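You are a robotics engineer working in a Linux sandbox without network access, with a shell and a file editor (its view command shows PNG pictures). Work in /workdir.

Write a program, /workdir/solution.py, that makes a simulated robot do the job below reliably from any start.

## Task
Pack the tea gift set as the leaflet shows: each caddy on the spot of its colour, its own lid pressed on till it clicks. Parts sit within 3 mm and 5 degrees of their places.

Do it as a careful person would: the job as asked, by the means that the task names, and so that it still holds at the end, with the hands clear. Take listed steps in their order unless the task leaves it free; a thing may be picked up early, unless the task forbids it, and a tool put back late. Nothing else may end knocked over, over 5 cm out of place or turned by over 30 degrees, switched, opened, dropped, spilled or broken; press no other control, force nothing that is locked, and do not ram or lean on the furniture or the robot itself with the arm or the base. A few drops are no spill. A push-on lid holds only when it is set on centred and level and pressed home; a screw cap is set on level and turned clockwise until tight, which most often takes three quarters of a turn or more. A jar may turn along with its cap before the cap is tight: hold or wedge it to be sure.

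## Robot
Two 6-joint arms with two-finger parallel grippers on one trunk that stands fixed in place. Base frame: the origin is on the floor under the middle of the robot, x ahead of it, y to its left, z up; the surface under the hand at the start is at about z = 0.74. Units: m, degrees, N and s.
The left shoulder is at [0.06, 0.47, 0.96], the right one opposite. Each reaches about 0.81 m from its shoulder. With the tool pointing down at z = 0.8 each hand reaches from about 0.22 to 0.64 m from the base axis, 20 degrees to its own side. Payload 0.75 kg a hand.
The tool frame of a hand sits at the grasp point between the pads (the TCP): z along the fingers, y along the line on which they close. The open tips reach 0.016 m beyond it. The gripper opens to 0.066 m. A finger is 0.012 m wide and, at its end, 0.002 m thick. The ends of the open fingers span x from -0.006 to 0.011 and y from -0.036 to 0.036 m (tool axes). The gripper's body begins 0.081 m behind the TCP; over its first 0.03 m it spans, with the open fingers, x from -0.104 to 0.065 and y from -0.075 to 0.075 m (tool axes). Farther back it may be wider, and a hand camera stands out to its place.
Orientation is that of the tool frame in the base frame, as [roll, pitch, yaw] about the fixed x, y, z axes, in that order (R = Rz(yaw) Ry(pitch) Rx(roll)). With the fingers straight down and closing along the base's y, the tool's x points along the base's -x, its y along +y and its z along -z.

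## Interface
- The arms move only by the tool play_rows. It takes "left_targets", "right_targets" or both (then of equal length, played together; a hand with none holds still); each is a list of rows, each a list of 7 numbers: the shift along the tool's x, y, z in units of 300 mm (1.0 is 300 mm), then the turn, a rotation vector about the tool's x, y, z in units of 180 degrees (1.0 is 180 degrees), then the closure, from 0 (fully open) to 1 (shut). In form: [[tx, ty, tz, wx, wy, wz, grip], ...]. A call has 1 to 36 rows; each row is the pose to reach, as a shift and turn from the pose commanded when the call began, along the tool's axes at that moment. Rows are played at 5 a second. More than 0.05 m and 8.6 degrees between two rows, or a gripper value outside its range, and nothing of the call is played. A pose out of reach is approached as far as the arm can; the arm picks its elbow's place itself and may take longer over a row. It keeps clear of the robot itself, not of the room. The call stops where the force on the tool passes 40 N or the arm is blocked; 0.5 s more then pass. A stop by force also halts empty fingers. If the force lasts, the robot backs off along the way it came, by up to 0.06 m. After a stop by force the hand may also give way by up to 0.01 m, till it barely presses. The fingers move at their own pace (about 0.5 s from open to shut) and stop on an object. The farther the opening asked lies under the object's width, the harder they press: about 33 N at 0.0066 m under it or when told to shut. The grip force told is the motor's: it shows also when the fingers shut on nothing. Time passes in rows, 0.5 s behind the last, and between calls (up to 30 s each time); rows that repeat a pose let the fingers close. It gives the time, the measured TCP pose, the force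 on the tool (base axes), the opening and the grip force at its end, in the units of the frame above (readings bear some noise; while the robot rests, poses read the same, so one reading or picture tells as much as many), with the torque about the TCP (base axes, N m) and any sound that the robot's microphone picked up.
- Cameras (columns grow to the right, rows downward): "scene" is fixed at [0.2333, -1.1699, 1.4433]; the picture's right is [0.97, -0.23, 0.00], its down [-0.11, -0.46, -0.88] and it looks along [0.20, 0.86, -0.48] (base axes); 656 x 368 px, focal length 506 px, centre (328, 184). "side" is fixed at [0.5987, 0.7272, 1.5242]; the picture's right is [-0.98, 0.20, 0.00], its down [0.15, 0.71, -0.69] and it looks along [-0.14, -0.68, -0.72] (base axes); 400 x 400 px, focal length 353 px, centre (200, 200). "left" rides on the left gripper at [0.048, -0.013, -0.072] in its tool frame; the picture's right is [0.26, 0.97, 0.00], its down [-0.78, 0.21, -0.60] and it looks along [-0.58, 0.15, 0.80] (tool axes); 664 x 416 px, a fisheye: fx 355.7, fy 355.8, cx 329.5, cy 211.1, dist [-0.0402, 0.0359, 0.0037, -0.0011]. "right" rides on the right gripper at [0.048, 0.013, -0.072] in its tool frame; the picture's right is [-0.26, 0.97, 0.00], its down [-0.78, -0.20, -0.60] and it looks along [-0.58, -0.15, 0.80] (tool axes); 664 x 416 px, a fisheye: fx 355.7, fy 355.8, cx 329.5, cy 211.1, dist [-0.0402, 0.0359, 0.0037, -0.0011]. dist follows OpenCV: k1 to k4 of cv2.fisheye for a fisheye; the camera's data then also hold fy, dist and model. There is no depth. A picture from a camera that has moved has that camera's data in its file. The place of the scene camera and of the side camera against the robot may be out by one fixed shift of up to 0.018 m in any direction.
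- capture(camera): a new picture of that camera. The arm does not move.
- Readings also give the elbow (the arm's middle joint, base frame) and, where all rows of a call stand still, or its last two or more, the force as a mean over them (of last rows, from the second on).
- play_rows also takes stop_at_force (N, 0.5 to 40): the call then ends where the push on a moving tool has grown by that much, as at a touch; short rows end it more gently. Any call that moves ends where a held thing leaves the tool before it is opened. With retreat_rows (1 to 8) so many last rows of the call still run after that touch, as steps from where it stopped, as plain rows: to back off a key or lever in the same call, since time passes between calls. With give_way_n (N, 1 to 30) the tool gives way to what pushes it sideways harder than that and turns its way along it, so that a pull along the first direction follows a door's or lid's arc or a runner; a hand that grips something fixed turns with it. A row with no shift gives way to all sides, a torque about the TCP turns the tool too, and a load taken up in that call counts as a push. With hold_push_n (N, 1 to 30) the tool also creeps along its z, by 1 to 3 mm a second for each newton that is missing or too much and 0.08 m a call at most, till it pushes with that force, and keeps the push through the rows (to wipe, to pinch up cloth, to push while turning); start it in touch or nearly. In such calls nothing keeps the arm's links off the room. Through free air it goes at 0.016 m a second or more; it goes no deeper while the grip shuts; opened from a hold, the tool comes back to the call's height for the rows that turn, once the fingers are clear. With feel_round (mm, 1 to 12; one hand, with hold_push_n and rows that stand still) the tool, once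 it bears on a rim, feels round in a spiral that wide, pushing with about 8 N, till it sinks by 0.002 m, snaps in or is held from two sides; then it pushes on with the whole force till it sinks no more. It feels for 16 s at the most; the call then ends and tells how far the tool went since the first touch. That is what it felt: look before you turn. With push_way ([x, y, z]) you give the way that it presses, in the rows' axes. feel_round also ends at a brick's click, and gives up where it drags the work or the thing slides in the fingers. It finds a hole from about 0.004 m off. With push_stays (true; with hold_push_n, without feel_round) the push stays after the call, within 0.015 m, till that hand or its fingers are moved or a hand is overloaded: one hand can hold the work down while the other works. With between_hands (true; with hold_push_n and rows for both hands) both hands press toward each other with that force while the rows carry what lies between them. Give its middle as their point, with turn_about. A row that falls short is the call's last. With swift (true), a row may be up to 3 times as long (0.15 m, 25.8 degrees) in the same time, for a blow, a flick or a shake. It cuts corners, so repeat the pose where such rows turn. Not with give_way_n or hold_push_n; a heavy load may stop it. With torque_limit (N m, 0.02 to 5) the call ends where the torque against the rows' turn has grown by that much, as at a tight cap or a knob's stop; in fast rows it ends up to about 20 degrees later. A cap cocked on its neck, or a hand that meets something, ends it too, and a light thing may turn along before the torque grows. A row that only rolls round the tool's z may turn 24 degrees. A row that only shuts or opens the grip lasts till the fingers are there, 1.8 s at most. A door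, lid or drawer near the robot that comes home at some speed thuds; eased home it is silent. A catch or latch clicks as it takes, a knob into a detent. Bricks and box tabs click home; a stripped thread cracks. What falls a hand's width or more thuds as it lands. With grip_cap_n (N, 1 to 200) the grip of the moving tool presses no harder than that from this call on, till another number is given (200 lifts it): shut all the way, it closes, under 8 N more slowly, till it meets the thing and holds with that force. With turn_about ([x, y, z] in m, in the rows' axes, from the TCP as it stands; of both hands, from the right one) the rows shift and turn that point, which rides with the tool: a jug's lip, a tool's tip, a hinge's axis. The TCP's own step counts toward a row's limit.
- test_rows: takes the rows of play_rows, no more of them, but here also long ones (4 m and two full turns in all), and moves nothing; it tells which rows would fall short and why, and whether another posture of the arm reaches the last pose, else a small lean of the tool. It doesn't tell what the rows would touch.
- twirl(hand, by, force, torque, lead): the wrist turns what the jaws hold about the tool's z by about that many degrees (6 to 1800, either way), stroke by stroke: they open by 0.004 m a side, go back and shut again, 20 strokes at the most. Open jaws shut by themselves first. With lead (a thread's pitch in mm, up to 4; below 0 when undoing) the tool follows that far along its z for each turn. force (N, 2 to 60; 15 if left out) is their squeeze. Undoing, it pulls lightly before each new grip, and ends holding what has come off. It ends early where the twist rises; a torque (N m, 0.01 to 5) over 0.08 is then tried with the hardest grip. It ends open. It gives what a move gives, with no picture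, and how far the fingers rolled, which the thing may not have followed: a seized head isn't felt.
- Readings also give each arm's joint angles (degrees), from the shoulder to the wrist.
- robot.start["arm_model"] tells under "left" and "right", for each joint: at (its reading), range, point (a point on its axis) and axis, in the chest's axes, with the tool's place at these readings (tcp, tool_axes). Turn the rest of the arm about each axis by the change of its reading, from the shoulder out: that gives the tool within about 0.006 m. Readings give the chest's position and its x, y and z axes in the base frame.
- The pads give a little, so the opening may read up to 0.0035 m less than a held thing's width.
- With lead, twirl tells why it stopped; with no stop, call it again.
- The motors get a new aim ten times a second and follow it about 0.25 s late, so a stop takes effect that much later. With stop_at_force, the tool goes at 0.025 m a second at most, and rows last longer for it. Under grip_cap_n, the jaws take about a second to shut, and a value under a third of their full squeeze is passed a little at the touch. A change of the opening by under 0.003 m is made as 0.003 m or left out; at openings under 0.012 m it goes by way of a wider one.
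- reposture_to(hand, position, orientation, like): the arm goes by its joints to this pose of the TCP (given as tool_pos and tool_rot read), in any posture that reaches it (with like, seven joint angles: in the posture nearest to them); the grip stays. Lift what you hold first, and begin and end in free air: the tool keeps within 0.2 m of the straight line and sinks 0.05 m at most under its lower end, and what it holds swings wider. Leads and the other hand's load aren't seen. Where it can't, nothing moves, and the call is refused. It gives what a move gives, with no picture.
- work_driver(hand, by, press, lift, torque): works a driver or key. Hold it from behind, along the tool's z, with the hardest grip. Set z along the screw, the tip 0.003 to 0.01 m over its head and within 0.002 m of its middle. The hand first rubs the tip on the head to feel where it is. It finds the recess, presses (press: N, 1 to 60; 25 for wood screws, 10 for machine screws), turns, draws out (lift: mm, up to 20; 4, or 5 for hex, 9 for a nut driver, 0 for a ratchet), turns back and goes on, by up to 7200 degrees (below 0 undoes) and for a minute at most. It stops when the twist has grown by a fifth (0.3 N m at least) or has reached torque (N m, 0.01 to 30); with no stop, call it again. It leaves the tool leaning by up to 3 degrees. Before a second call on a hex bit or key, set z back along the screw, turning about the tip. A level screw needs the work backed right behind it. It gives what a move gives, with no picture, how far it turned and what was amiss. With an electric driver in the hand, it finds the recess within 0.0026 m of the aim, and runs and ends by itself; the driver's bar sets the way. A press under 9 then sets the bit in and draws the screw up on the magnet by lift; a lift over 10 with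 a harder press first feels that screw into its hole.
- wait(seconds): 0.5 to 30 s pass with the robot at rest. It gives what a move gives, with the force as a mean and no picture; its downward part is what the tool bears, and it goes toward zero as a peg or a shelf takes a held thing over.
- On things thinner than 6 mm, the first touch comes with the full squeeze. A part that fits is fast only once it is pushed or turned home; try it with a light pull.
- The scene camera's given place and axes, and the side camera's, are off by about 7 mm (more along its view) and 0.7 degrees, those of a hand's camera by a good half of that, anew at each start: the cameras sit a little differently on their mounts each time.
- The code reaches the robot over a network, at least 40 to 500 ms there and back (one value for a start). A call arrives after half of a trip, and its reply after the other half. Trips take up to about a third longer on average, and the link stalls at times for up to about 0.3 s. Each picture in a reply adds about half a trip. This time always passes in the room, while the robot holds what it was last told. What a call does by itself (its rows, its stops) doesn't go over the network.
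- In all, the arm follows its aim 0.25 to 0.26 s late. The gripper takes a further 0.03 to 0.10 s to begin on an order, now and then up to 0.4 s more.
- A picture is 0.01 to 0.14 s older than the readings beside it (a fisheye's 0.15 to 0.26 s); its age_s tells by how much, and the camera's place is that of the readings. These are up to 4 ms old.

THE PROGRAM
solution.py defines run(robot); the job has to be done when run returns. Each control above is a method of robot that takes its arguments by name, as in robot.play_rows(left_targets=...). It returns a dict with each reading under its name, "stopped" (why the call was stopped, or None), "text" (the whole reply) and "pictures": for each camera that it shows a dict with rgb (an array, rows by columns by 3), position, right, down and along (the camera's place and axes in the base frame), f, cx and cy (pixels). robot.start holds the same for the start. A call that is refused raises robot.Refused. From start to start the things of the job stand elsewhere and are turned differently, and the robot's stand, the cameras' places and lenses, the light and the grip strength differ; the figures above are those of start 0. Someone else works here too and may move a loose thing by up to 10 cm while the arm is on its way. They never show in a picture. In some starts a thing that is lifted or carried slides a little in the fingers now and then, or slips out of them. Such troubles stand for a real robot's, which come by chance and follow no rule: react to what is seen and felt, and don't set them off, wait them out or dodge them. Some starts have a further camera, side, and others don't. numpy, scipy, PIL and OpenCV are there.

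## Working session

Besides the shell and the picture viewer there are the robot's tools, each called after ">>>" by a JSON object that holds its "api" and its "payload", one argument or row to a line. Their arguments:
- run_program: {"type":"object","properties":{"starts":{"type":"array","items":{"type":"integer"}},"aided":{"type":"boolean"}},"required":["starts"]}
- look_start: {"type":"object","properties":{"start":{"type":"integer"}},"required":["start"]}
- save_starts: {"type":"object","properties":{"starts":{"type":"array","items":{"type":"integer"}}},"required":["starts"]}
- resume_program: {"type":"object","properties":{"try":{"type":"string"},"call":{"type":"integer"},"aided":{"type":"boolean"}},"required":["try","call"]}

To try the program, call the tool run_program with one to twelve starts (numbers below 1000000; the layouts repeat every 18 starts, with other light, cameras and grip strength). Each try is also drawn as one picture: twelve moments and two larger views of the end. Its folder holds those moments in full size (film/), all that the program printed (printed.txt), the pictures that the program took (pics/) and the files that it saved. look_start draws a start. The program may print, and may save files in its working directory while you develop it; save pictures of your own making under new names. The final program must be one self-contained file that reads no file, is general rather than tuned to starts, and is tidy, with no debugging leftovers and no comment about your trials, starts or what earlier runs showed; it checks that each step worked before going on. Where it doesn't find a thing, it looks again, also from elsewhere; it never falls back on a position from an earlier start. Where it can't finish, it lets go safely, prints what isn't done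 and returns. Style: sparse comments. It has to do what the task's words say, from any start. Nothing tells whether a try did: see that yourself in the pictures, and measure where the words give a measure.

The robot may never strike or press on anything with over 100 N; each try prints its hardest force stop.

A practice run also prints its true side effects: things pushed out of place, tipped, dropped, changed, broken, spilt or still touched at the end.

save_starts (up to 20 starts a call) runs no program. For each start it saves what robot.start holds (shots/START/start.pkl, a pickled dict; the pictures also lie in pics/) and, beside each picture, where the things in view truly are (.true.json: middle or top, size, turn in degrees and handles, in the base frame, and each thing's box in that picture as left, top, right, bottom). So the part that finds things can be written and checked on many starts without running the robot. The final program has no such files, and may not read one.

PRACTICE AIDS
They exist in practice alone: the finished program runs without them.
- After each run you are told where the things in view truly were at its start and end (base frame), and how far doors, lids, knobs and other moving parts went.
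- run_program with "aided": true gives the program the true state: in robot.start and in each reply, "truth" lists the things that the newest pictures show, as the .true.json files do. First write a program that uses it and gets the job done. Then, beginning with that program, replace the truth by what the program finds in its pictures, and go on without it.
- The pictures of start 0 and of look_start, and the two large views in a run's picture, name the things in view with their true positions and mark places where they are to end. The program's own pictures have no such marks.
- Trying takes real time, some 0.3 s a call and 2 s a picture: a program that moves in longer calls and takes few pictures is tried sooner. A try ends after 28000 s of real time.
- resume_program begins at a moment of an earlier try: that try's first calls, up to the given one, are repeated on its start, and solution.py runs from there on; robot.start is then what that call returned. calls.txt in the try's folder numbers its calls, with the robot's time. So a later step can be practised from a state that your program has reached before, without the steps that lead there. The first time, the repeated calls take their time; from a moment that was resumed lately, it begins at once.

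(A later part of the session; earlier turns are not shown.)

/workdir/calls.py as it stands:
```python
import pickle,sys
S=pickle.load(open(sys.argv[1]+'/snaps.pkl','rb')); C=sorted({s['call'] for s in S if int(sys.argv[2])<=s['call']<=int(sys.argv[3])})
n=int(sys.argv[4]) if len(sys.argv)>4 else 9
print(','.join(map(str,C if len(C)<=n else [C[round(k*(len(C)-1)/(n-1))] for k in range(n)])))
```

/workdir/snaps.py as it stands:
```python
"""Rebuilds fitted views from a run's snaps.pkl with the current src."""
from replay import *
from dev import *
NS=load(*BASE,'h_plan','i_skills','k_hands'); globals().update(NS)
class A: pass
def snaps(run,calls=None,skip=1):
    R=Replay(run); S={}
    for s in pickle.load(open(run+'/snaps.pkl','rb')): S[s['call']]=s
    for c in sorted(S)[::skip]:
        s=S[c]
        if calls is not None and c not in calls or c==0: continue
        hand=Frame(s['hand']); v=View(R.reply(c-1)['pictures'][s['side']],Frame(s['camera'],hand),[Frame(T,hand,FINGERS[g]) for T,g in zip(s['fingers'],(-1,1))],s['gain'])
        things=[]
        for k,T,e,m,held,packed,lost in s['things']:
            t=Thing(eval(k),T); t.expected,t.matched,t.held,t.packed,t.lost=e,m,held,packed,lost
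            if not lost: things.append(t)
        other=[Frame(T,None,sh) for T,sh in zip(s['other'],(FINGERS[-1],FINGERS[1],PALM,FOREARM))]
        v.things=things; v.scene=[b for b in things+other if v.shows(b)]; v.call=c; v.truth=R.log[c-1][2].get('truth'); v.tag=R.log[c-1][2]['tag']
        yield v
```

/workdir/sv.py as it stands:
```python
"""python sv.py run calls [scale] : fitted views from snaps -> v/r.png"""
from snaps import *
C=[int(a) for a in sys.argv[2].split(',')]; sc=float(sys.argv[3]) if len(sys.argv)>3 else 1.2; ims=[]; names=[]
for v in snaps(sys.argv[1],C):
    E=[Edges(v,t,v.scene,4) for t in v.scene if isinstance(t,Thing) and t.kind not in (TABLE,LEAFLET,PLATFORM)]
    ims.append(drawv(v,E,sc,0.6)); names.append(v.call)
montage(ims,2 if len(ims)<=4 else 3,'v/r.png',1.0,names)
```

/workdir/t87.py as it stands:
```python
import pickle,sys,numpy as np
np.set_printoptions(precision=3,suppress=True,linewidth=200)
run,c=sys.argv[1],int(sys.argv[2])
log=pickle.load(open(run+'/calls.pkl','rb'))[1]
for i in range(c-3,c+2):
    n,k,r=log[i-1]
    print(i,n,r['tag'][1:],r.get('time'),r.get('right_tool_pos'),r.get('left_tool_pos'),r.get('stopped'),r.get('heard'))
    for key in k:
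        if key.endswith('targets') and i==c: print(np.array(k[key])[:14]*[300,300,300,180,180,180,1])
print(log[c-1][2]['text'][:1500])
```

```bash
cd /workdir; cat src/h_plan.py
```

```text
# ---------------------------------------------------------------- grips and ways

TIP = np.array([(-1.2, 0, 16.75), (8.8, 0, 16.75)]) * MM
SPARE = 16 * MM
SHARES = np.linspace(0, 1, 41)[1:]
PALM_SKIN = PALM.skin(0.018)
FINGER_SKINS = {sign: shape.skin(0.006) for sign, shape in FINGERS.items()}


class Grip:
    """The hand's pose in a thing's frame, the thing's width there, and how much the grip is disliked."""

    def __init__(self, R, point, width, cost, by_tips=True, frame=pose()):
        T = pose(np.multiply(point, MM) - R @ PAD, R)
        if by_tips:
            T[2, 3] += point[2] * MM - apply(T, TIP)[:, 2].min()
        self.T, self.width, self.cost = frame @ T, width * MM, cost
        self.from_above, self.by_edges = tilt_of(self.T) > 120, by_tips and abs(self.T[2, 1]) > 0.99


def grips_for(kind, tumbled=False):
    def dislike(lean):
        return (lean / 50) ** 2 + 0.3 * (lean < 0)

    leans = (0, 10, 20, 28, 35, 41, 47, 53, -15, -30, -45)
    if kind is COVER:
        return [Grip(rot_x(across) @ tool(0, along), (0, 0, 98.5), 12, dislike(along) + (across / 35) ** 2, False)
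                for along in (0, 15, 28, 40, 50, -20, -35) for across in (0, 15, -15, 28, -28, 38, -38)]
    if not kind.round:
        offsets = (33, -33, -50, -84, -100, -110, 100) if kind is LONG else (26, -26, -38, -48)
        grips = [Grip(tool(0, lean), (x, 0, z), 3, dislike(lean) + abs(x) / 100 + (z - 19) / 4)
                 for lean in leans for x in offsets for z in (19, 23)[:1 + (lean > 40)]]
        flat = pose(kind.shape.middle, rot_x(90))
        return grips + [Grip(tool(0, lean), (x, 0, 3.5), 31.7, 1 + 3 * dislike(lean) + abs(x) / 200, frame=flat)
                        for lean in (0, 15, 28, 40, -20) for x in ((40, 95, -40, -95) if kind is LONG else (42, -42))
                        if tumbled]
    width, lid = 2000 * kind.shape.high[0] - (kind is CUP), kind.family == "lid"
    grips = [Grip(tool(0, lean), (0, 0, 3 if lid else 34), width, dislike(lean)) for lean in leans]
    if kind.family == "caddy":
        grips += [Grip(tool(0, lean), (0, 0, 40), width, dislike(lean) + 0.7) for lean in (28, 35, 41, 47)]
    if kind in CLOSED.values():
        grips += [Grip(tool(0, lean), (0, 0, 50.5), width, dislike(lean) + 0.7) for lean in leans[:8]]
    if tumbled:
        grips += [Grip(tool(0, lean), (0, 0, 7 if lid else 25), width, 1, False)
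                  for lean in (70, 90, 110, 130, -70, -90, -110, -130)]
        upended = pose(kind.height * UP, rot_x(180))
        grips += [Grip(tool(0, lean), (0, 0, 3 if lid else 18), width, 1.5, frame=upended) for lean in (0, 20, 35, 47)]
        # What has rolled against a wall can only be taken by its ends.
        rim, length = kind.shape.cones[0, 4] / MM - 6, kind.height / MM
        grips += [Grip(tool(0, 90, roll), (-rim, 0, length / 2), length, 2, False) for roll in (90, -90)]
    return grips


def hand_skin(opening):
    """Points on the hand, and the room that each should keep."""
    points = np.vstack([PALM_SKIN, *(skin + [0, sign * opening / 2, 0] for sign, skin in FINGER_SKINS.items())])
    return points, 1 * MM + 0.045 * (TIP[0, 2] - points[:, 2])


class Obstacles:
    def __init__(self, bodies):
        self.bodies = [(inv(body.world), body.shape) for body in bodies]

    def slack(self, T, points, margins):
        """The least room beyond their margins that points carried at T keep, up to 2 cm."""
        points, least = apply(T, points), 0.02
        low, high = points.min(0), points.max(0)
        for back, shape in self.bodies:
            centre, extent = apply(back, (low + high) / 2), np.abs(back[:3, :3]) @ (high - low) / 2 + 0.03
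            if np.all(centre + extent > shape.low) and np.all(centre - extent < shape.high):
                local = apply(back, points)
                near = np.all((local > shape.low - 0.03) & (local < shape.high + 0.03), 1)
                if near.any():
                    least = min(least, (shape.distance(local[near]) - margins[near]).min())
        return least


def awkwardness(q):
    """Grows near the wrist's singularity, the ends of the joints' ranges and the end of the reach."""
    over = np.maximum([(26 - q[4] / DEG) / 14, (abs(q[5]) / DEG - 125) / 40, (abs(q[3]) / DEG - 100) / 40,
                       (42 - q[2] / DEG) / 14, (q[2] / DEG - 135) / 20, (q[1] / DEG - 58) / 9], 0)
    return np.square(over).sum() + 0.25 * (q[3] / (90 * DEG)) ** 2 + 0.05 * abs(q[5])


def backed(T, distance):
    return T @ pose([0, 0, -distance])


def reachable(arm, T):
    """T, drawn toward the shoulder as far as the reach asks."""
    wrist = arm.wrist(T)
    return shifted(T, -unit(wrist * [1, 1, 0]) * 1.1 * max(0.0, norm(wrist) - SPAN + 0.005))


def opening_for(width, spare=SPARE):
    return min(OPEN, width + spare)


def stance(arm, kind, T, hold, opening, rise, obstacles, grace=0.0):
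    """The cost and pose of the best way to have the hand at hold on the kind at T, with room to come and go."""
    options = []
    for yaw in range(0, 360, 15 if kind.round else 180):
        hand = T @ pose(R=rot_z(yaw)) @ hold
        if hand[2, 2] < -0.3 and norm(arm.wrist(hand)) < SPAN:
            joints = [arm.joints(hand, 0.003 - grace), arm.joints(shifted(hand, rise * UP), 0.002 - grace),
                      arm.joints(reachable(arm, backed(hand, 0.06)))]
            if all(q is not None for q in joints):
                options.append((sum(map(awkwardness, joints)) / 3, hand))
    best, skin = (np.inf, None), hand_skin(opening)
    for cost, hand in sorted(options, key=lambda option: option[0]):
        if cost >= best[0]:
            break
        room = obstacles.slack(hand, *skin)
        for later in (backed(hand, 0.02), backed(hand, 0.045), shifted(hand, 0.025 * UP)):
            room = room if room < -grace else min(room, obstacles.slack(later, *skin))
        ample = 1.5 * MM if kind.family == "lid" else 4 * MM
        cost += np.square(max(0.0, 1 - room / ample))
        if room >= -grace and cost < best[0]:
            best = cost, hand
    return best


def smooth(u):
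    u = np.clip(u, 0, 1)
    return u * u * (3 - 2 * u)


def paced(path, step):
    """The joint path cut into rows that start and end gently."""
    path = np.array(path)
    places = np.array([chain(q)[2][:3, 3] for q in path])
    effort = np.maximum(np.linalg.norm(np.diff(places, axis=0), axis=1) / step,
                        (np.abs(np.diff(path, axis=0)) / [1, 1, 1, 1.3, 1.3, 1.5]).max(1) / (150 * step * DEG))
    total = np.concatenate([[0], np.cumsum(effort + 1e-6)])
    marks = eased(math.ceil(total[-1]) + 1) * total[-1]
    return list(np.column_stack([np.interp(marks, total, column) for column in path.T]))


def plateau(ramp):
    return smooth(SHARES / ramp) * smooth((1 - SHARES) / ramp)


def progress(lifted):
    return smooth((SHARES - 0.15) / 0.7) if lifted else SHARES


def arcs(start, end):
    """Joint paths from start to end, the flattest first."""
    for lift, tuck in ((0, 0), (4, 0), (9, 0), (15, 0), (23, 0), (33, 0), (45, 0), (25, 20), (40, 30), (55, 45)):
        path = start + np.outer(progress(lift), end - start)
        path[:, 1] -= lift * DEG * plateau(0.3)
        path[:, 2] += tuck * DEG * plateau(0.4)
        if np.all((path > LIMITS[:, 0]) & (path < LIMITS[:, 1])) or not lift:
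            yield list(path)


def level_arcs(arm, start, end):
    """Joint paths on which the wrist keeps one height and the hand tips no more than it has to, the lowest first."""
    first, last = arm.true(start), arm.true(end)
    change = last[:3, :3] @ first[:3, :3].T
    tipping = swing(change.T @ UP, UP)
    twist = heading((change @ tipping.T)[:, 0])
    polar = np.array([(heading(wrist), norm(wrist[:2]), wrist[2]) for wrist in (arm.wrist(first), arm.wrist(last))])
    lifts = (*np.arange(0, 0.08, 0.01), 0.09, 0.11, 0.14, 0.18)
    for lift, tuck, turn in itertools.product(lifts, (0, 0.05, 0.1), (twist, twist - math.copysign(360, twist))):
        path = []
        for share, raised in zip(progress(lift), plateau(0.3) * (lift > 0)):
            azimuth, radius, height = polar[0] + share * (polar[1] - polar[0])
            height += raised * (polar[:, 2].max() + lift - height)
            radius = min(radius - raised * tuck, math.sqrt(SPAN ** 2 - height ** 2))
            wrist = arm.base[:3, 3] + rot_z(azimuth) @ [radius, 0, height]
            R = rot_z(share * turn) @ rot(share * rotvec(tipping)) @ first[:3, :3]
            path.append(arm.joints(backed(pose(wrist, R), -LINKS[5, 2]), -0.004))
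        if all(q is not None for q in path) and np.abs(np.diff(path, axis=0)).max() < 35 * DEG:
            yield path


def paths(arm, T, level):
    """Joint paths to T: plain arcs first, then arcs with a straight rise before and a straight descent after."""
    here = arm.true(arm.q)
    for rises in ((0, 0), (0.04, 0), (0, 0.04), (0.04, 0.04), (0.09, 0.09)):
        out, back = (arm.line(H, reachable(arm, shifted(H, rise * UP)), 0.012) for H, rise in zip((here, T), rises))
        if out and back:
            for arc in level_arcs(arm, out[-1], back[-1]) if level else arcs(out[-1], back[-1]):
                yield [*out, *arc, *back[::-1], arm.joints(T)]


def way_to(arm, T, obstacles):
    """Joint rows that take the hand and its load to T through free air, or None."""
    if arm.joints(T) is None:
        return None
    points, margins = hand_skin(arm.width)
    if arm.held:
        load = apply(arm.held.T, arm.held.shape.skin(0.015))
        points, margins = np.vstack([points, load]), np.concatenate([margins, np.full(len(load), 2 * MM)])
    ends = [(H, obstacles.slack(H, points, margins) - 3 * MM, apply(H, points)[:, 2].min() - 3 * MM)
            for H in (arm.true(arm.q), T)]

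    def clear(H, steep):
        need, floor = 0.014, MAT_Z + (0.085 if steep else 0.075)
        for end, room, low in ends:
            away = norm(H[:2, 3] - end[:2, 3])
            swept = np.linalg.norm((apply(H, arm.marks()) - apply(end, arm.marks()))[:, :2], axis=1).max()
            need = min(need, room + 0.15 * away)
            floor = min(floor, low + max(0.0, 3 * (swept - 0.005) if steep else away - 0.025))
        return apply(H, points)[:, 2].min() >= floor and obstacles.slack(H, points, margins) >= need

    # A load may slide and hang lower than it is thought to, so it rises and comes down steeply where it can.
    for level, steep in ((True, True), (True, False)) * bool(arm.held) + ((False, False),):
        for path in paths(arm, T, level):
            if all(clear(arm.true(q), steep) for q in path[::2] + path[1::2]):
                return paced([arm.q, *path], 0.017 if arm.held else 0.035)
    return None


def viewpoint(arm, target, distance, turn=0, lean=0, roll=0, floor=0.14):
    """A pose from which the hand's camera sees the target, with the hand at least floor above the mat."""
    for extra in range(0, 60, 5):
        R = tool(heading(target - arm.shoulder) + turn, lean + extra, roll)
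        T = pose(target - distance * R @ rot_y(-24) @ UP - R @ arm.mount[:3, 3], R)
        T[2, 3] += max(0.0, MAT_Z + floor - apply(T, hand_skin(OPEN)[0])[:, 2].min())
        if arm.joints(T, 0.004) is not None:
            return T
    return None


# One pick and place; onward lists the grips in which the other hand is to take the thing over.
Hop = collections.namedtuple("Hop", "cost arm grip hand opening target final onward")


def rise_for(kind, packed):
    """How far a thing goes straight up from, or down to, its place."""
    if kind is COVER:
        return 0.072 if packed else 0.03
    return 0.042 if packed and kind.family != "lid" else 0.03


def free_places(world, thing):
    """Level places on the mat with room around them for a round thing."""
    places = apply(world.mat.T, spatial(lattice((-0.15, -0.42), (0.151, 0.421), 0.025)))
    room = np.full(len(places), 0.06)
    for other in world.standing(thing):
        if other.kind not in (TABLE, MAT):
            for height in (0.006, 0.03):
                room = np.minimum(room, other.shape.distance(apply(inv(other.world), places + height * UP)))
    return places[room > 0.036], room[room > 0.036]


def brink(world, places):
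    """Grows from 0 to 1 toward the table's near edge, over which a thing that slips out may roll."""
    return np.maximum(1 - (apply(inv(world.mat.T), places)[..., 0] - TABLE.shape.low[0]) / 0.15, 0)


def resting_places(world, thing, arm):
    """Poses in which the thing can stand for now, those handiest for the arm first."""
    if thing.kind in HOLDERS:
        return [holder.T for holder in world.all("holder")
                if holder.kind is HOLDERS[thing.kind] and not taken(holder.centre[None], world.standing(thing))[0]]
    if thing.kind is COVER:
        return [thing.origin]
    places = free_places(world, thing)[0]
    strain = np.abs(np.linalg.norm(places - arm.shoulder, axis=1) - 0.47)
    return [pose(place) for place in places[np.argsort(strain + 0.2 * brink(world, places))]]


def laid_poses(world, thing, obstacles):
    """Poses in which a held thing, tilted as it is, can be laid down with room around it."""
    load = thing.shape.skin(0.015)
    for aside in np.linspace(0.3, 0.58, 800):
        x, y, yaw = RANDOM.uniform((-0.15, -aside, -90), (0.15, aside, 90))
        R = rot_z(yaw) @ thing.world[:3, :3]
        T = pose(apply(world.mat.T, [x, y, 0]) - [*(R @ thing.shape.middle)[:2], (load @ R[2]).min()], R)
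        if obstacles.slack(shifted(T, 8 * MM * UP), load, np.zeros(len(load))) > 7 * MM:
            yield T


def meetings(world, giver, thing, hold, width, grips):
    """Ways for the other hand to take a thing over in free air: its pose, the grip and the hold; the best first."""
    taker, obstacles = giver.mate, Obstacles(world.standing(thing))
    fingers = [Frame(hold @ pose([0, sign * opening_for(width) / 2, 0]), None, FINGERS[sign]) for sign in (-1, 1)]
    hand, yaws = Obstacles([Frame(hold, None, PALM), *fingers]), range(0, 360, 30 if thing.kind.round else 180)
    holds = [(grip, pose(R=rot_z(yaw)) @ grip.T) for grip in grips for yaw in yaws]
    holds = [(grip, H) for grip, H in holds
             if all(hand.slack(backed(H, back), *hand_skin(opening_for(grip.width))) > 6 * MM for back in (0, 0.04))]
    options, load = [], thing.shape.skin(0.03)
    low, high = (-70, 0, -180, 0.38, -0.08, 0.87), (70, 80, 180, 0.5, 0.08, 0.97)
    for turn, lean, roll, *place in RANDOM.uniform(low, high, (2500, 6)):
        T = pose(place, tool(heading(place - giver.shoulder) + turn, lean, roll)) @ inv(hold)
        given = giver.joints(T @ hold, 0.01)
        for k in RANDOM.permutation(len(holds))[:0 if given is None else 12]:
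            grip, H = holds[k]
            taken_at = [taker.joints(backed(T @ H, back), 0.01) for back in (0, 0.07)]
            if all(q is not None for q in taken_at):
                apart = giver.sign * (backed(T @ hold, 0.2) - backed(T @ H, 0.2))[1, 3]
                cost = sum(map(awkwardness, [given, *taken_at])) + grip.cost + 8 * place[2] - 4 * apart
                options.append((cost, T, grip, H))
    for _, T, grip, H in sorted(options, key=lambda option: option[0]):
        rooms = [obstacles.slack(T @ at, *hand_skin(OPEN)) for at in (hold, H)]
        if min(*rooms, obstacles.slack(T, load, np.zeros(len(load)))) > 0.018:
            yield T, grip, H


class Routes:
    """The ways in which a thing can get to a goal; spare is the room between it and the fingers that come for it."""

    def __init__(self, world, thing, goal, whim=0.0, spare=SPARE):
        self.world, self.thing, self.goal, self.spare = world, thing, goal, spare
        self.obstacles, self.tumbled = Obstacles(world.standing(thing)), tilt_of(thing.T) > 45
        self.keys = list(itertools.product(world.arms, grips_for(thing.kind, self.tumbled)))
        self.dislike = {key: key[1].cost + RANDOM.uniform(0, whim) for key in self.keys}
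        self.there = self.rated(goal, self.keys, over_tray(world.tray, goal[:2, 3]))
        self.here = self.rated(thing.T, self.keys, over_tray(world.tray, thing.centre[:2]), spare)

    def rated(self, T, keys, packed=False, spare=SPARE):
        """The cost and the hand's pose for each arm and grip that works on the thing at T, the best first."""
        kind = self.thing.kind
        rating = {(arm, grip): stance(arm, kind, T, grip.T, opening_for(grip.width, spare), rise_for(kind, packed),
                                      self.obstacles) for arm, grip in keys}
        return dict(sorted(((key, value) for key, value in rating.items() if value[1] is not None),
                           key=lambda item: item[1][0] + self.dislike[item[0]]))

    def hop(self, key, cost, target, onward=()):
        arm, grip = key
        return Hop(cost + self.here[key][0], arm, grip, self.here[key][1], opening_for(grip.width, self.spare),
                   target, target is self.goal, onward)

    def best(self):
        """The first hop of the best way, or None."""
        if not (self.here and self.there):
            return None
        is_round = self.thing.kind.round
        hops = [self.hop(key, cost + self.dislike[key], self.goal) for key, (cost, _) in self.there.items()
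                if key in self.here and not (is_round and self.tumbled)]
        if is_round and all(hop.cost >= 1.6 for hop in hops):
            hops += self.relays(bool(hops))
        return min(hops, key=lambda hop: hop.cost, default=None) or next(self.handovers(), None)

    def relays(self, optional):
        """Hops to places where a better grip can be had."""
        here, there, thing = self.here, self.there, self.thing
        places, room = free_places(self.world, thing)
        strain = sum(np.maximum(np.linalg.norm(places - next(iter(keys))[0].shoulder, axis=1) - 0.58, 0) ** 2
                     for keys in (here, there))
        righting = [key for key in here if key[1].from_above]
        detour, risk = np.linalg.norm(places - thing.centre, axis=1), brink(self.world, places)
        hops, tried = [], []
        for place in places[np.argsort(20 * strain - 10 * room + 0.3 * detour + 0.8 * risk)]:
            if len(tried) >= (5 if optional or hops else 14) or (thing.kind.family == "lid" and not righting):
                break
            if any(norm(place - other) < 0.04 for other in tried):
                continue
            tried.append(place)
            if righting:
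                targets, firsts, seconds = [pose(place)], righting[:6], list(there)[:3]
            else:
                targets = lying_poses(thing.kind, self.world, place[None, :2])[::3]
                firsts, seconds = list(here)[:3], [key for key in self.keys if 115 < tilt_of(key[1].T) < 140]
            for target in targets:
                put, taken_up = self.rated(target, firsts), self.rated(target, seconds)
                later = [cost + self.dislike[key] + there.get(key, [0])[0] for key, (cost, _) in taken_up.items()]
                extra = 1.3 + 1.5 * brink(self.world, place)
                hops += [self.hop(key, cost + 0.5 * self.dislike[key] + min(later) + extra, target)
                         for key, (cost, _) in put.items() if later]
        return hops

    def handovers(self):
        """Hops in which the other hand takes the thing over, to the goal or else to a resting place."""
        ends = (True, False) if self.thing.fallen or self.thing.kind.round else (True,)
        for final, (giver, grip) in itertools.product(ends, list(self.here)[:6]):
            taker = giver.mate
            keys = [key for key in self.keys if key[0] is taker and key[1].from_above]
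            for target in [self.goal] if final else resting_places(self.world, self.thing, taker)[:3]:
                onward = [key[1] for key in self.rated(target, keys, final)]
                if next(meetings(self.world, giver, self.thing, grip.T, grip.width, onward), None):
                    yield self.hop((giver, grip), 0, target, onward)
```

```bash
cd /workdir; cat src/e_arm.py src/d_models.py
```

```text
# ---------------------------------------------------------------- arms

LINKS = np.array([(0, 0, 0), (0.06, 0, 0.3), (0, 0, 0.3), (0, 0, 0), (0, 0, 0), (0, 0, 0.1997)])
AXES = (2, 1, 1, 2, 1, 2)
LIMITS = np.array([(-120, 120), (-60, 67), (20, 160), (-150, 150), (10, 120), (-166, 166)]) * DEG
SPAN = 0.598
STIFFNESS = np.array([45.0, 265.0, 300.0, 15.0, 100.0, 15.0])
LAG = np.array([[0.12, 2.2, 0.92, 0.2, 0.25, 0.18], [-0.12, 0.33, 0.08, -0.2, -0.25, -0.18]]) * DEG
JITTER = np.array([0.05, 0.16, 0.1, 0.08, 0.12, 0.08]) * DEG
COMMAND_NOISE = np.array([0.6 * MM] * 3 + [0.1 * DEG] * 3)
RANDOM = np.random.default_rng(1)
OPEN = 0.066
PAD = np.array([4.3, 0, 12]) * MM


def chain(q):
    """Joint axes, points on them and the tool's pose, seen from the shoulder."""
    R, p, axes, points = np.eye(3), np.zeros(3), [], []
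    for value, axis, link in zip(q, AXES, LINKS):
        axes.append(R[:, axis])
        points.append(p)
        R = R @ rot(value * np.eye(3)[axis])
        p = p + R @ link
    return np.array(axes), np.array(points), pose(p, R)


def jacobian(q, offset=(0, 0, 0)):
    axes, points, T = chain(q)
    return np.vstack([np.cross(axes, T[:3, 3] + offset - points).T, axes.T])


def scatter(q):
    """The covariance of where the joints come to rest for one and the same command."""
    back = np.linalg.pinv(jacobian(q), 1e-3) * COMMAND_NOISE
    return back @ back.T + np.diag(JITTER ** 2)


def solve(T):
    """Elbow-up joint angles for a tool pose seen from the shoulder, and the wrist's distance."""
    wrist = T[:3, 3] - LINKS[5, 2] * T[:3, 2]
    upper, fore, crank = norm(LINKS[1]), LINKS[2, 2], math.atan2(LINKS[1, 0], LINKS[1, 2])
    span, yaw = norm(wrist), math.atan2(wrist[1], wrist[0])
    bend = math.acos(max(-1.0, min(1.0, (span ** 2 - upper ** 2 - fore ** 2) / (2 * upper * fore))))
    pitch = math.atan2(norm(wrist[:2]), wrist[2]) - math.atan2(fore * math.sin(bend), upper + fore * math.cos(bend))
    M = (rot([0, 0, yaw]) @ rot([0, pitch + bend, 0])).T @ T[:3, :3]
    return np.array([yaw, pitch - crank, bend + crank, math.atan2(M[1, 2], M[0, 2]),
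                     math.acos(max(-1.0, min(1.0, M[2, 2]))), math.atan2(M[2, 1], -M[2, 0])]), span


def tool(azimuth, lean, roll=0.0):
    """Fingers pointing down, then leaned toward the azimuth; the camera is on the lower side."""
    return rot_z(azimuth) @ rot_y(-lean) @ np.diag([-1.0, 1.0, -1.0]) @ rot_z(roll)


def closure(opening):
    return float(np.clip((OPEN - opening) / OPEN, 0, 1))


def eased(count):
    u = np.arange(1, count + 1) / count
    return u - 0.6 * np.sin(2 * np.pi * u) / (2 * np.pi)


class Arm:
    """One arm: its calibration, its hand, and motion that makes up for joint friction and sag."""

    def __init__(self, robot, side):
        self.robot, self.side, self.mate = robot, side, None
        self.sign = sign = 1 if side == "left" else -1
        self.shoulder = np.array([0.06, 0.47 * sign, 0.96])
        right, along = unit([0.256 * sign, 0.9667, 0.0004]), unit([-0.5766, 0.1528 * sign, 0.8026])
        down = unit(np.cross(along, right))
        self.mount = pose([0.0482, -0.0128 * sign, -0.0716], np.column_stack([np.cross(down, along), down, along]))
        self.camera = self.mount.copy()
        self.offsets, self.base, self.flange = np.zeros(6), pose(self.shoulder), pose()
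        self.lag = LAG.copy()
        self.held, self.grip, self.gain, self.sounds = None, 0.0, np.array([1.25, 1.2, 1.2]), ""
        self.low, self.span, self.bias = False, OPEN, np.zeros(3)
        self.read(robot.start)
        self.lose_track()

    def lose_track(self):
        """Guesses the commanded pose from the readings."""
        self.command, self.synced = chain(self.q - self.trail(self.q))[2], False

    def read(self, reply):
        R = Rotation.from_euler("xyz", reply[self.side + "_tool_rot"], degrees=True).as_matrix()
        self.reply, self.width = reply, reply[self.side + "_width"]
        self.place(pose(reply[self.side + "_tool_pos"] + self.bias, R))

    def refine(self, reading):
        """Takes the finer reading that comes with a picture."""
        self.bias += 0.15 * np.clip(reading[:3, 3] - self.shoulder - chain(self.q)[2][:3, 3], -MM, MM)
        self.place(reading)

    def place(self, reading):
        self.q = solve(shifted(reading, -self.shoulder))[0]
        self.hand = Frame(self.true(self.q))
        if self.held:
            self.held.parent = self.hand

    def fingers(self):
        return [Frame(pose([0, sign * self.width / 2, 0]), self.hand, FINGERS[sign]) for sign in (-1, 1)]

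    def body(self):
        elbow, wrist = apply(self.base, chain(self.q)[1][2:4])
        forearm = Frame(pose(elbow, swing(UP, wrist - elbow)), None, FOREARM)
        return [*self.fingers(), Frame(pose(), self.hand, PALM), forearm]

    def holds(self):
        """Whether the fingers still stand on what they gripped."""
        return self.width > self.span - min(0.6 * self.span, 6 * MM) and self.reply[self.side + "_finger_force"] > 3

    def clicked(self):
        return "snap" in self.sounds or "click" in self.sounds

    def true(self, q):
        return self.base @ chain(q + self.offsets)[2] @ self.flange

    def wrist(self, T):
        """Where the wrist is from the shoulder when the hand is at T."""
        return T[:3, 3] - LINKS[5, 2] * T[:3, 2] - self.base[:3, 3]

    def joints(self, T, margin=0.0):
        """Readings at which the hand truly is at T, or None where it can't be."""
        q, span = solve(inv(self.base) @ T @ inv(self.flange))
        q = q - self.offsets
        if span > SPAN - margin or np.any(q < LIMITS[:, 0]) or np.any(q > LIMITS[:, 1]):
            return None
        return q

    def sensitivity(self, q):
        """How the true hand pose changes with the joint offsets, the base and the flange."""
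        T = self.true(q)
        return np.hstack([np.kron(np.eye(2), self.base[:3, :3]) @ jacobian(q + self.offsets),
                          carrying(T[:3, 3] - self.base[:3, 3]), np.kron(np.eye(2), T[:3, :3])])

    def correct(self, step):
        self.offsets = self.offsets + step[:6]
        self.base, self.flange = nudged(self.base, step[6:12]), nudged(self.flange, step[12:])

    def sync(self):
        """Makes the commanded pose known again."""
        if self.synced:
            return
        T = chain(self.q - self.trail(self.q))[2]
        turn = Rotation.from_matrix(T[:3, :3]).as_euler("xyz", degrees=True)
        with contextlib.suppress(self.robot.Refused):
            self.read(self.robot.reposture_to(hand=self.side, position=(T[:3, 3] + self.shoulder).tolist(),
                                              orientation=turn.tolist()))
            self.command, self.synced = T, True

    def play(self, aims):
        """Commands a sequence of joint angles; tells whether all of it was played."""
        poses, last = [], solve(self.command)[0]
        for aim in aims:
            step = gap(chain(aim)[2], chain(last)[2])
            count = math.ceil(max(norm(step[:3]) / 0.04, norm(step[3:]) / (7 * DEG), 0.5))
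            poses += [chain(last + (aim - last) * (k + 1) / count)[2] for k in range(count)]
            last = aim
        for first in range(0, len(poses), 36):
            batch = poses[first:first + 36]
            steps = [inv(self.command) @ T for T in batch]
            rows = [[*map(float, S[:3, 3] / 0.3), *map(float, rotvec(S[:3, :3]) / np.pi), self.grip] for S in steps]
            try:
                self.read(self.robot.play_rows(**{self.side + "_targets": rows}))
            except self.robot.Refused:
                return False
            self.command = batch[-1]
            self.sounds += str(self.reply.get("heard", ""))
            if self.reply["stopped"]:
                # A stop resets the commanded poses of both arms.
                for arm in (self, self.mate):
                    arm.read(self.reply)
                    arm.lose_track()
                return False
        return True

    def yielding(self, q, force, point):
        """How far the joints give when the tool presses with a force at a point of its frame."""
        return jacobian(q, chain(q)[2][:3, :3] @ point)[:3].T @ force / STIFFNESS

    def trail(self, q, way=np.zeros(6)):
        """How far the joints stay off their command after moving the given way."""
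        lag = self.lag.mean(0) + way * (self.lag[1] - self.lag[0]) / 2
        lag[1] *= max(0.5, norm(chain(q)[1][3, :2]) / 0.52)
        if self.held:
            lag += self.yielding(q, -self.held.kind.weight * UP, self.held.T[:3, 3])
        return lag

    def relearn(self, aim, way):
        """Refines the friction of the joints that have just moved through free air."""
        moved = np.flatnonzero(way)
        miss, doubt = (self.q - aim - self.trail(self.q, way))[moved], np.diag(JITTER[moved] ** 2) / 2
        step = doubt @ np.linalg.solve(scatter(self.q)[np.ix_(moved, moved)] + doubt, np.clip(miss, -DEG, DEG))
        self.lag[:, moved] += step * (0.7 + 0.3 * np.outer([-1, 1], way[moved]))
        self.lag = np.clip(self.lag, LAG - 0.8 * DEG, LAG + 0.8 * DEG)

    def follow(self, path, free=True, hold=2):
        """Leads the joints along a path, each commanded ahead by its friction."""
        at, way, aims = self.q.copy(), np.zeros(6), []
        for q in path:
            moves = np.abs(q - at) > 0.05 * DEG
            way, at = np.where(moves, np.sign(q - at), way), np.where(moves, q, at)
            aims.append(q - self.trail(q, way))
        done = self.play(aims + aims[-1:] * hold)
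        if done and free:
            self.relearn(aims[-1], way)
        return done

    def line(self, start, end, step):
        """Joint angles along the straight way between two poses, or None where it leaves the reach."""
        way = gap(end, start)
        count = math.ceil(max(norm(way[:3]) / step, norm(way[3:]) / (5 * DEG), 0.5))
        path = [self.joints(nudged(start, way * u), -0.004) for u in eased(count)]
        return None if any(q is None for q in path) else path

    def move(self, T, step=0.02, **options):
        path = self.line(self.true(self.q), T, step)
        return path is not None and self.follow(path, **options)

    def marks(self):
        """The points of the hand's frame that have to be exact: the fingertips, or the foot of what they hold."""
        if not self.held:
            return PAD[None]
        ends = [0] if self.held.kind.round else [-1, 1]
        return apply(self.held.T, np.outer(ends, [self.held.shape.high[0], 0, 0]))

    def miss(self, T):
        """How far the marks are from where they would be at T: across and up."""
        off = apply(self.hand.T, self.marks()) - apply(T, self.marks())
        return np.linalg.norm(off[:, :2], axis=1).max(), off[:, 2].mean()

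    def nudge(self, T, upward):
        """One short row, aimed so that friction most likely leaves the marks at T; upward weighs their height."""
        start, goal = self.q, self.joints(T, -0.004)
        if goal is None:
            return False
        weights = np.vstack([*(jacobian(goal, T[:3, :3] @ mark)[:3] * [[1], [1], [upward]] for mark in self.marks()),
                             0.04 * jacobian(goal)[3:]]) / MM
        noise = RANDOM.multivariate_normal(np.zeros(6), scatter(goal), 64)
        low, high = self.trail(goal, np.ones(6)), self.trail(goal, -np.ones(6))
        aim = goal - self.trail(goal, np.clip((goal - start) / (0.3 * DEG), -1, 1))
        width = np.abs(high - low) / 3 + 0.1 * DEG
        for _ in range(6):
            aims = aim + width * RANDOM.normal(size=(100, 6))
            pulls = aims[:, None] + np.vstack([noise, -noise])
            errors = np.square((np.clip(start, pulls + low, pulls + high) - goal) @ weights.T).sum(2)
            best = aims[np.argsort((errors / (errors + 1.5)).mean(1))[:14]]
            aim, width = best.mean(0), 1.2 * best.std(0)
        done = self.play([aim] * 3)
        if done:
            self.relearn(aim, np.sign(self.q - start) * (np.abs(self.q - start) > 0.2 * DEG))
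        return done

    def settle(self, T, across, up):
        """Goes straight to T and corrects what is left over, till the marks are within so much across and up."""
        for _ in range(12):
            miss, turn = self.miss(T), norm(gap(self.hand.T, T)[3:]) / DEG
            if miss[0] < across and abs(miss[1]) < up and turn < 1.5:
                return True
            if not (self.nudge(T, min(1, across / up)) if norm(miss) < 8 * MM else self.move(T, 0.012)):
                return False
        self.synced = False
        return True

    def press(self, T, force, point):
        """Goes straight to T and bears down there with a force, at a point of the tool's frame."""
        path = self.line(self.true(self.q), T, 0.005)
        if path is None:
            return False
        give, rows = self.yielding(path[-1], -force * UP, point), math.ceil(force / 3)
        return self.follow(path + [path[-1] + give * (k + 1) / rows for k in range(rows)], free=False, hold=3)

    def rest(self):
        """Takes the load off the tool where it stands."""
        return self.follow([self.q], free=False)

    def jaws(self, opening):
        self.grip = closure(opening)
        return self.play([self.q - self.trail(self.q)] * 3)


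# ---------------------------------------------------------------- the parts of the set

PITCH = 66
FLOOR = 8
ROW = 33


class Kind:
    """What a thing is: its family and colour, its shape in its own frame and its weight in newtons."""

    def __init__(self, family, shape, weight=0.0, colour=""):
        self.family, self.shape, self.weight, self.colour = family, shape, weight, colour
        self.name = f"{colour} {family}".strip()
        self.round = family in ("caddy", "lid", "cup")
        self.height = shape.high[2]


def finger_shape(sign):
    shape = Shape().prism([(-1.2, 0, 16.75), (8.8, 0, 16.75), (8.8, sign * 1.65, 16.75), (-1.2, sign * 1.65, 16.75)],
                          [(-15.8, sign * 4, -25), (17.3, sign * 4, -25), (17.3, sign * 19.5, -25),
                           (-15.8, sign * 19.5, -25)], "finger")
    near = [(-16.8, 3.5, -24), (17.8, 3.5, -24), (17.8, 20, -24), (-16.8, 20, -24)]
    far = [(-24, 3.5, -75), (31, 3.5, -75), (31, 25, -75), (-24, 25, -75)]
    shape.prism(np.multiply(near, [1, sign, 1]), np.multiply(far, [1, sign, 1]), "hidden", edges=False)
    knuckle = [(20, -39), (26, -44), (30.5, -51), (31.5, -57), (28, -64), (20, -64)]
    return shape.prism([(x, sign * 3.5, z) for x, z in knuckle], [(x, sign * 25, z) for x, z in knuckle],
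                       "hidden", edges=False).done(2)


def palm_shape():
    shape = Shape().box((-30, 30), (-75, 75), (-115, -78), "hidden").box((-32, 32), (-32, 32), (-230, -115), "hidden")
    camera = [(56, -66), (68, -82), (52, -94), (40, -78)]
    shape.prism([(x, -26, z) for x, z in camera], [(x, 26, z) for x, z in camera], "hidden")
    return shape.box((-104, -45), (-26, 26), (-160, -105), "hidden").done(12)


def tray_shape(colours):
    shape = Shape().box((-75.8, 75.8), (-141.9, 141.9), (0, 7.9), "red")
    shape.box((-66.2, 66.2), (-132.2, 132.2), (7.9, FLOOR), "cream")
    profile = [(66.2, 132.2, 7.9), (70.2, 136.3, 7.9), (70.2, 136.3, 36.6), (67.6, 133.7, 39.6), (66.2, 132.2, 39.6)]
    for s in (-1, 1):
        shape.prism([(s * x, -y, z) for x, y, z in profile], [(s * x, y, z) for x, y, z in profile], "gold")
        shape.prism([(-x, s * y, z) for x, y, z in profile], [(x, s * y, z) for x, y, z in profile], "gold")
        shape.box((-5.5, 5.5), (s * 127.7, s * 132.2), (FLOOR, 39.6), "hidden", edges=False)
        for y in (-PITCH, 0, PITCH):
            shape.box((s * 61.7, s * 66.2), (y - 5.5, y + 5.5), (FLOOR, 39.6), "hidden", edges=False)
    for k, colour in enumerate(colours):
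        shape.cone((FLOOR, FLOOR + 0.05), (22.5, 22.5), colour, at=(ROW, (1.5 - k) * PITCH), rims=(1,))
    return shape.done(6)


def divider_shape(length, notches, from_top):
    def plate(outline):
        shape.prism([(x, -1.5, z) for x, z in outline], [(x, 1.5, z) for x, z in outline], "red")

    shape, cuts = Shape(), [-length / 2, *(n + d for n in notches for d in (-2, 2)), length / 2]
    for a, b in zip(cuts[::2], cuts[1::2]):
        sides = []
        for x, inward in ((a, 1), (b, -1)):
            if x in (cuts[0], cuts[-1]):
                side = [(2.2, 0), (0, 3), (0, 31.7)]
            else:
                side = [(0, 0), (0, 26), (1.8, 31.7)] if from_top else [(1.8, 0), (0, 5.7), (0, 31.7)]
            sides += [(x + inward * back, z) for back, z in side[::inward]]
        plate(sides)
    for n in notches:
        low, high = (0, 15) if from_top else (16.5, 31.7)
        plate([(n - 2, low), (n + 2, low), (n + 2, high), (n - 2, high)])
    return shape.done(2)


def holder_shape(length):
    xs = (-length / 2, length / 2)
    return Shape().box(xs, (2.7, 10), (0, 12), "holder").box(xs, (-10, -2.7), (0, 12), "holder").done(5)


def caddy_shape(colour, closed):
    shape = Shape().cone((0, 7), (23.8, 23.8), colour, rims=(0,)).cone((7, 38), (23.8, 23.8), colour + " side", rims=())
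    if closed:
        return shape.cone((38, 60.5), (23.8, 23.8), colour, rims=(1,)).cone((60.5, 61.4), (23.8, 23.2), colour).done(3)
    shape.cone((38, 47.5), (23.8, 23.8), colour, rims=(1,)).cone((47.5, 55), (22, 22), "tin", rims=(0,))
    return shape.cone((55, 57.2), (22, 20.3), "tin", top="mouth", rims=(1,)).done(3)


def lid_shape(colour):
    return Shape().cone((0, 13), (23.8, 23.8), colour).cone((13, 13.9), (23.8, 23.2), colour, rims=(1,)).done(3)


def cup_shape():
    shape = Shape().cone((0, 3), (15.9, 16.5), "china").cone((3, 13.1), (16.5, 23.1), "china", rims=(1,))
    shape.cone((13.1, 37.4), (23.1, 24.4), "china", rims=(1,)).cone((37.4, 40.5), (24.4, 24.6), "stripe", rims=(1,))
    shape.cone((40.5, 46.8), (24.6, 25), "china", top="rim", rims=(1,))
    return shape.cone((46.8, 46.85), (22, 22), "bowl", rims=(1,)).done(3)


def cover_shape():
    shape = Shape().box((-140.1, 140.1), (-74.1, 74.1), (0, 69), "red")
    for s in (-1, 1):
        shape.box((-127.3, 127.3), (s * 12, s * 61.2), (69, 69.05), "any")
    turn = (np.arange(8) + 0.5) * np.pi / 4
    u, v = 6.2 * np.cos(turn), 6.2 * np.sin(turn)
    rings = [np.column_stack([x + u * math.cos(tilt * DEG), v, z + u * math.sin(tilt * DEG)])
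             for x, z, tilt in ((44.3, 69, 0), (44.3, 85.5, 0), (40, 96, 45), (29.5, 100.3, 90))]
    rings += [ring * [-1, 1, 1] for ring in rings[::-1]]
    for near, far in zip(rings, rings[1:]):
        shape.prism(near, far, "gold")
    return shape.done(6)


FINGERS = {sign: finger_shape(sign) for sign in (-1, 1)}
PALM = palm_shape()
FOREARM = Shape().cone((-50, 340), (50, 50), "hidden").done(12)
TABLE = Kind("table", Shape().box((-205, 500), (-580, 1200), (-39, -9), "table", edges=False).done(12))
LEAFLET = Kind("leaflet", Shape().prism([(205, -330, -9), (480, -330, -9), (480, -330, 450), (350, -330, 450)],
                                        [(205, 170, -9), (480, 170, -9), (480, 170, 450), (350, 170, 450)],
                                        "any", edges=False).done(12))
PLATFORM = Kind("platform", Shape().box((-200, 175), (-700, 700), (500, 840), "any", edges=False).done(12))
UNSEEN = Kind("unseen", Shape().box((250, 900), (-800, 800), (700, 860), "any", edges=False).done(12))
MAT = Kind("mat", Shape().box((-180, 180), (-450, 450), (-9, 0), "table", "mat").done(12))
TRAY = Kind("tray", tray_shape(["spot"] * 4))
LONG = Kind("long divider", divider_shape(263, (-PITCH, 0, PITCH), True), 0.2)
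SHORT = Kind("short divider", divider_shape(130.6, (0,), False), 0.1)
HOLDERS = {LONG: Kind("holder", holder_shape(160)), SHORT: Kind("holder", holder_shape(80))}
CADDIES = {colour: Kind("caddy", caddy_shape(colour, False), 0.6, colour) for colour in COLOURS}
CLOSED = {colour: Kind("caddy", caddy_shape(colour, True), 0.7, colour) for colour in COLOURS}
LIDS = {colour: Kind("lid", lid_shape(colour), 0.1, colour) for colour in COLOURS}
CUP = Kind("cup", cup_shape(), 0.5)
COVER = Kind("cover", cover_shape(), 1.5)
```

```bash
cd /workdir; cat ws.py see.sh st.sh; awk -F'[][ ]' '$2>=560' runs/035_start5049/dev.txt | grep -v "settle" | cut -c1-260 | head -50
```

```text
"""A world rebuilt from a run's snapshot."""
from snaps import *
import time
def world_at(run,call):
    S=[s for s in pickle.load(open(run+'/snaps.pkl','rb')) if s['now']<=call][-1]
    w=World(Fake(pickle.load(open(run+'/calls.pkl','rb'))[0])); c=spread(1,1,1,1,1,1); w.surroundings=[]
    for k,T,e,m,held,packed,lost in S['things']:
        kind=eval(k)
        if kind in (PLATFORM,TABLE,LEAFLET): w.surroundings.append(Thing(kind,T)); continue
        t=w.add(kind,T,c); t.packed,t.lost=packed,lost
        if kind is TRAY: w.tray=t
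        if kind is MAT: w.mat=t
    return w
def show(h):
    return h and f"{h.arm.side} lean {180-tilt_of(h.grip.T):.0f} cost {h.cost:.1f} open {h.opening*1e3:.0f} final {h.final} onward {len(h.onward)} target {(h.target[:3,3]*1e3).round()} tilt {tilt_of(h.target):.0f}"
#!/bin/bash
# see.sh run from to [count] [scale]
export OMP_NUM_THREADS=1; cd /workdir; python sv.py runs/$1 $(python calls.py runs/$1 $2 $3 ${4:-6}) ${5:-0.8}
#!/bin/bash
for r in runs/$1*; do echo "== $r"; grep -E "DROP|TRAY|HAND OVER|handed|SET ASIDE|MAKE ROOM|TROUBLE|NOT SEATED|STOP|CRASH|FINISH|REFUSED|FOUND" $r/dev.txt | tail -n +2 | sed 's/the commanded pose is now the measured one//; s/play_rows stopped in //' | cut -c1-${2:-150} | awk '{k=$0; sub(/^\[[^]]*\] /,"",k); if(k!=p) print; p=k}' | head -${3:-14}; done
[560 1190s]  vantage left tray True [456.  37. 942.]
[563 1203s]  vantage right tray True [500. -66. 885.]
[565 1207s]  vantage right black caddy True [ 560. -152.  880.]
[566 1207s] SITS black caddy [1.4 0.2 0.1] 39/54 
[566 1207s] AUDIT [('long di', 0.5, '23/36'), ('short d', 0.5, '16/31'), ('short d', 0.7, '1/4'), ('short d', 0.8, '2/3'), ('green c', 0.4, '0/0'), ('blue ca', 0.6, '0/0'), ('orange ', 0.7, '21/25'), ('black c', 1.4, '39/54'), ('cup', 0.3, '46/53'), ('cup', 0.
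[566 1207s] PICK cover right lean 31 x -2 cost 0.7  open 28 tilt 0 final at [ 527. -358.  802.] q [ 27.  27.  97. -41.  53.  66.]
[568 1214s]  watch 180/182 moved [ 0.1  0.1  0.  -0.  -0.  -0.1] 
[570 1216s]  watch 138/140 moved [ 0.1 -0.   0.  -0.  -0.   0. ] 
[572 1219s]   jaws 4 -> 11.5 23.6 [-0.2 -0.3 -0.6  0.   0.2  0. ]
[574 1221s]  hold 92/105 moved [-0.6 -0.2 -0.   0.  -0.1 -0.2] w 11.5 
[575 1224s] STOP play_rows stopped in row 6 (right hand): the held thing left the tool; the commanded pose is now the measured one
[575 1224s] TEXT stopped in row 6 (right hand): the held thing left the tool; the commanded pose is now the measured one
[575 1224s] TROUBLE the right arm was stopped on its way
[579 1231s] FOUND [('cover', 523, -362, 0)] missing [] 1s
[579 1231s] TROUBLE the right hand has no free way
[579 1231s] TROUBLE the right hand has no free way
[579 1231s] TROUBLE the right hand has no free way
[579 1231s] TROUBLE the right hand has no free way
[579 1231s] TROUBLE the right hand has no free way
[579 1231s] TROUBLE the right hand has no free way
[579 1231s] TROUBLE the right hand has no free way
[579 1231s] FINISH MB 612 unfilled ['cover'] failures 10 lag [[[-0.1, -0.2, -0.1, -0.1, -0.1, -0.1], [0.0, 0.1, 0.0, 0.1, 0.0, 0.1]], [[-0.1, -0.1, -0.1, -0.1, -0.1, -0.1], [-0.1, 0.0, 0.0, -0.0, -0.0, 0.0]]] tray moved [-0.1 -0.1  0.   0.  -0.  -0.3]
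[579 1231s] TROUBLE the right hand has no free way
```

```bash
cd /workdir; export OMP_NUM_THREADS=1; sed -n 570,585p runs/035_start5049/calls.txt | cut -c1-250; python t87.py runs/035_start5049 576 2>&1 | head -30; ./see.sh 035_start5049 573 579 4 0.7; cat snaps.py
```

```text
570 1215.8 s capture
571 1217.5 s play_rows
572 1218.9 s play_rows
573 1220.6 s play_rows
574 1220.9 s capture
575 1224.4 s play_rows
576 1225.3 s reposture_to
577 1226.2 s reposture_to
578 1230.7 s play_rows
579 1230.9 s capture
573 play_rows () 1220.6 [0.5269, -0.3511, 0.8898] [0.3022, 0.4735, 1.0081] None None
574 capture ('check_hold',) None None None None None
575 play_rows ('place', 'carry', 'travel') 1224.4 [0.5144, -0.3584, 0.9282] [0.3021, 0.4735, 1.0081] stopped in row 6 (right hand): the held thing left the tool; the commanded pose is now the measured one None
576 reposture_to ('recover', 'sync') 1225.3 [0.5145, -0.3585, 0.9283] [0.3021, 0.4735, 1.008] None None
577 reposture_to ('recover', 'sync') 1226.2 [0.5145, -0.3585, 0.9283] [0.3021, 0.4735, 1.008] None None
time: 1225.3
left_tool_pos: [0.3021, 0.4735, 1.008]
left_tool_rot: [177.0, -0.7, 179.3]
left_ft_force: [-0.2, -0.4, 0.9]
left_moment: [-0.02, 0.02, 0.0]
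left_width: 0.066
left_finger_force: 0.0
left_joint angles: [1.6, -20.8, 0.0, 121.1, -3.0, 80.4, 1.4]
left_elbow: [0.009, 0.4711, 1.262]
right_tool_pos: [0.5145, -0.3585, 0.9283]
right_tool_rot: [-160.4, 28.3, 170.0]
right_ft_force: [1.5, 0.3, -0.4]
right_moment: [0.04, 0.05, -0.06]
right_width: 0.0045
right_finger_force: 0.0
right_joint angles: [27.0, 19.1, 0.0, 96.5, -38.2, 60.2, 60.3]
right_elbow: [0.198, -0.3999, 1.2241]
chest position: [-0.0, 0.0001, 0.9601]
chest axes: [[1.0, 0.0, 0.0], [0.0, 1.0, 0.0], [0.0, 0.0, 1.0]]
"""Rebuilds fitted views from a run's snaps.pkl with the current src."""
from replay import *
from dev import *
NS=load(*BASE,'h_plan','i_skills','k_hands'); globals().update(NS)
class A: pass
def snaps(run,calls=None,skip=1):
    R=Replay(run); S={}
    for s in pickle.load(open(run+'/snaps.pkl','rb')): S[s['call']]=s
    for c in sorted(S)[::skip]:
        s=S[c]
        if calls is not None and c not in calls or c==0: continue
        hand=Frame(s['hand']); v=View(R.reply(c-1)['pictures'][s['side']],Frame(s['camera'],hand),[Frame(T,hand,FINGERS[g]) for T,g in zip(s['fingers'],(-1,1))],s['gain'])
        things=[]
        for k,T,e,m,held,packed,lost in s['things']:
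            t=Thing(eval(k),T); t.expected,t.matched,t.held,t.packed,t.lost=e,m,held,packed,lost
            if not lost: things.append(t)
        other=[Frame(T,None,sh) for T,sh in zip(s['other'],(FINGERS[-1],FINGERS[1],PALM,FOREARM))]
        v.things=things; v.scene=[b for b in things+other if v.shows(b)]; v.call=c; v.truth=R.log[c-1][2].get('truth'); v.tag=R.log[c-1][2]['tag']
        yield v
```

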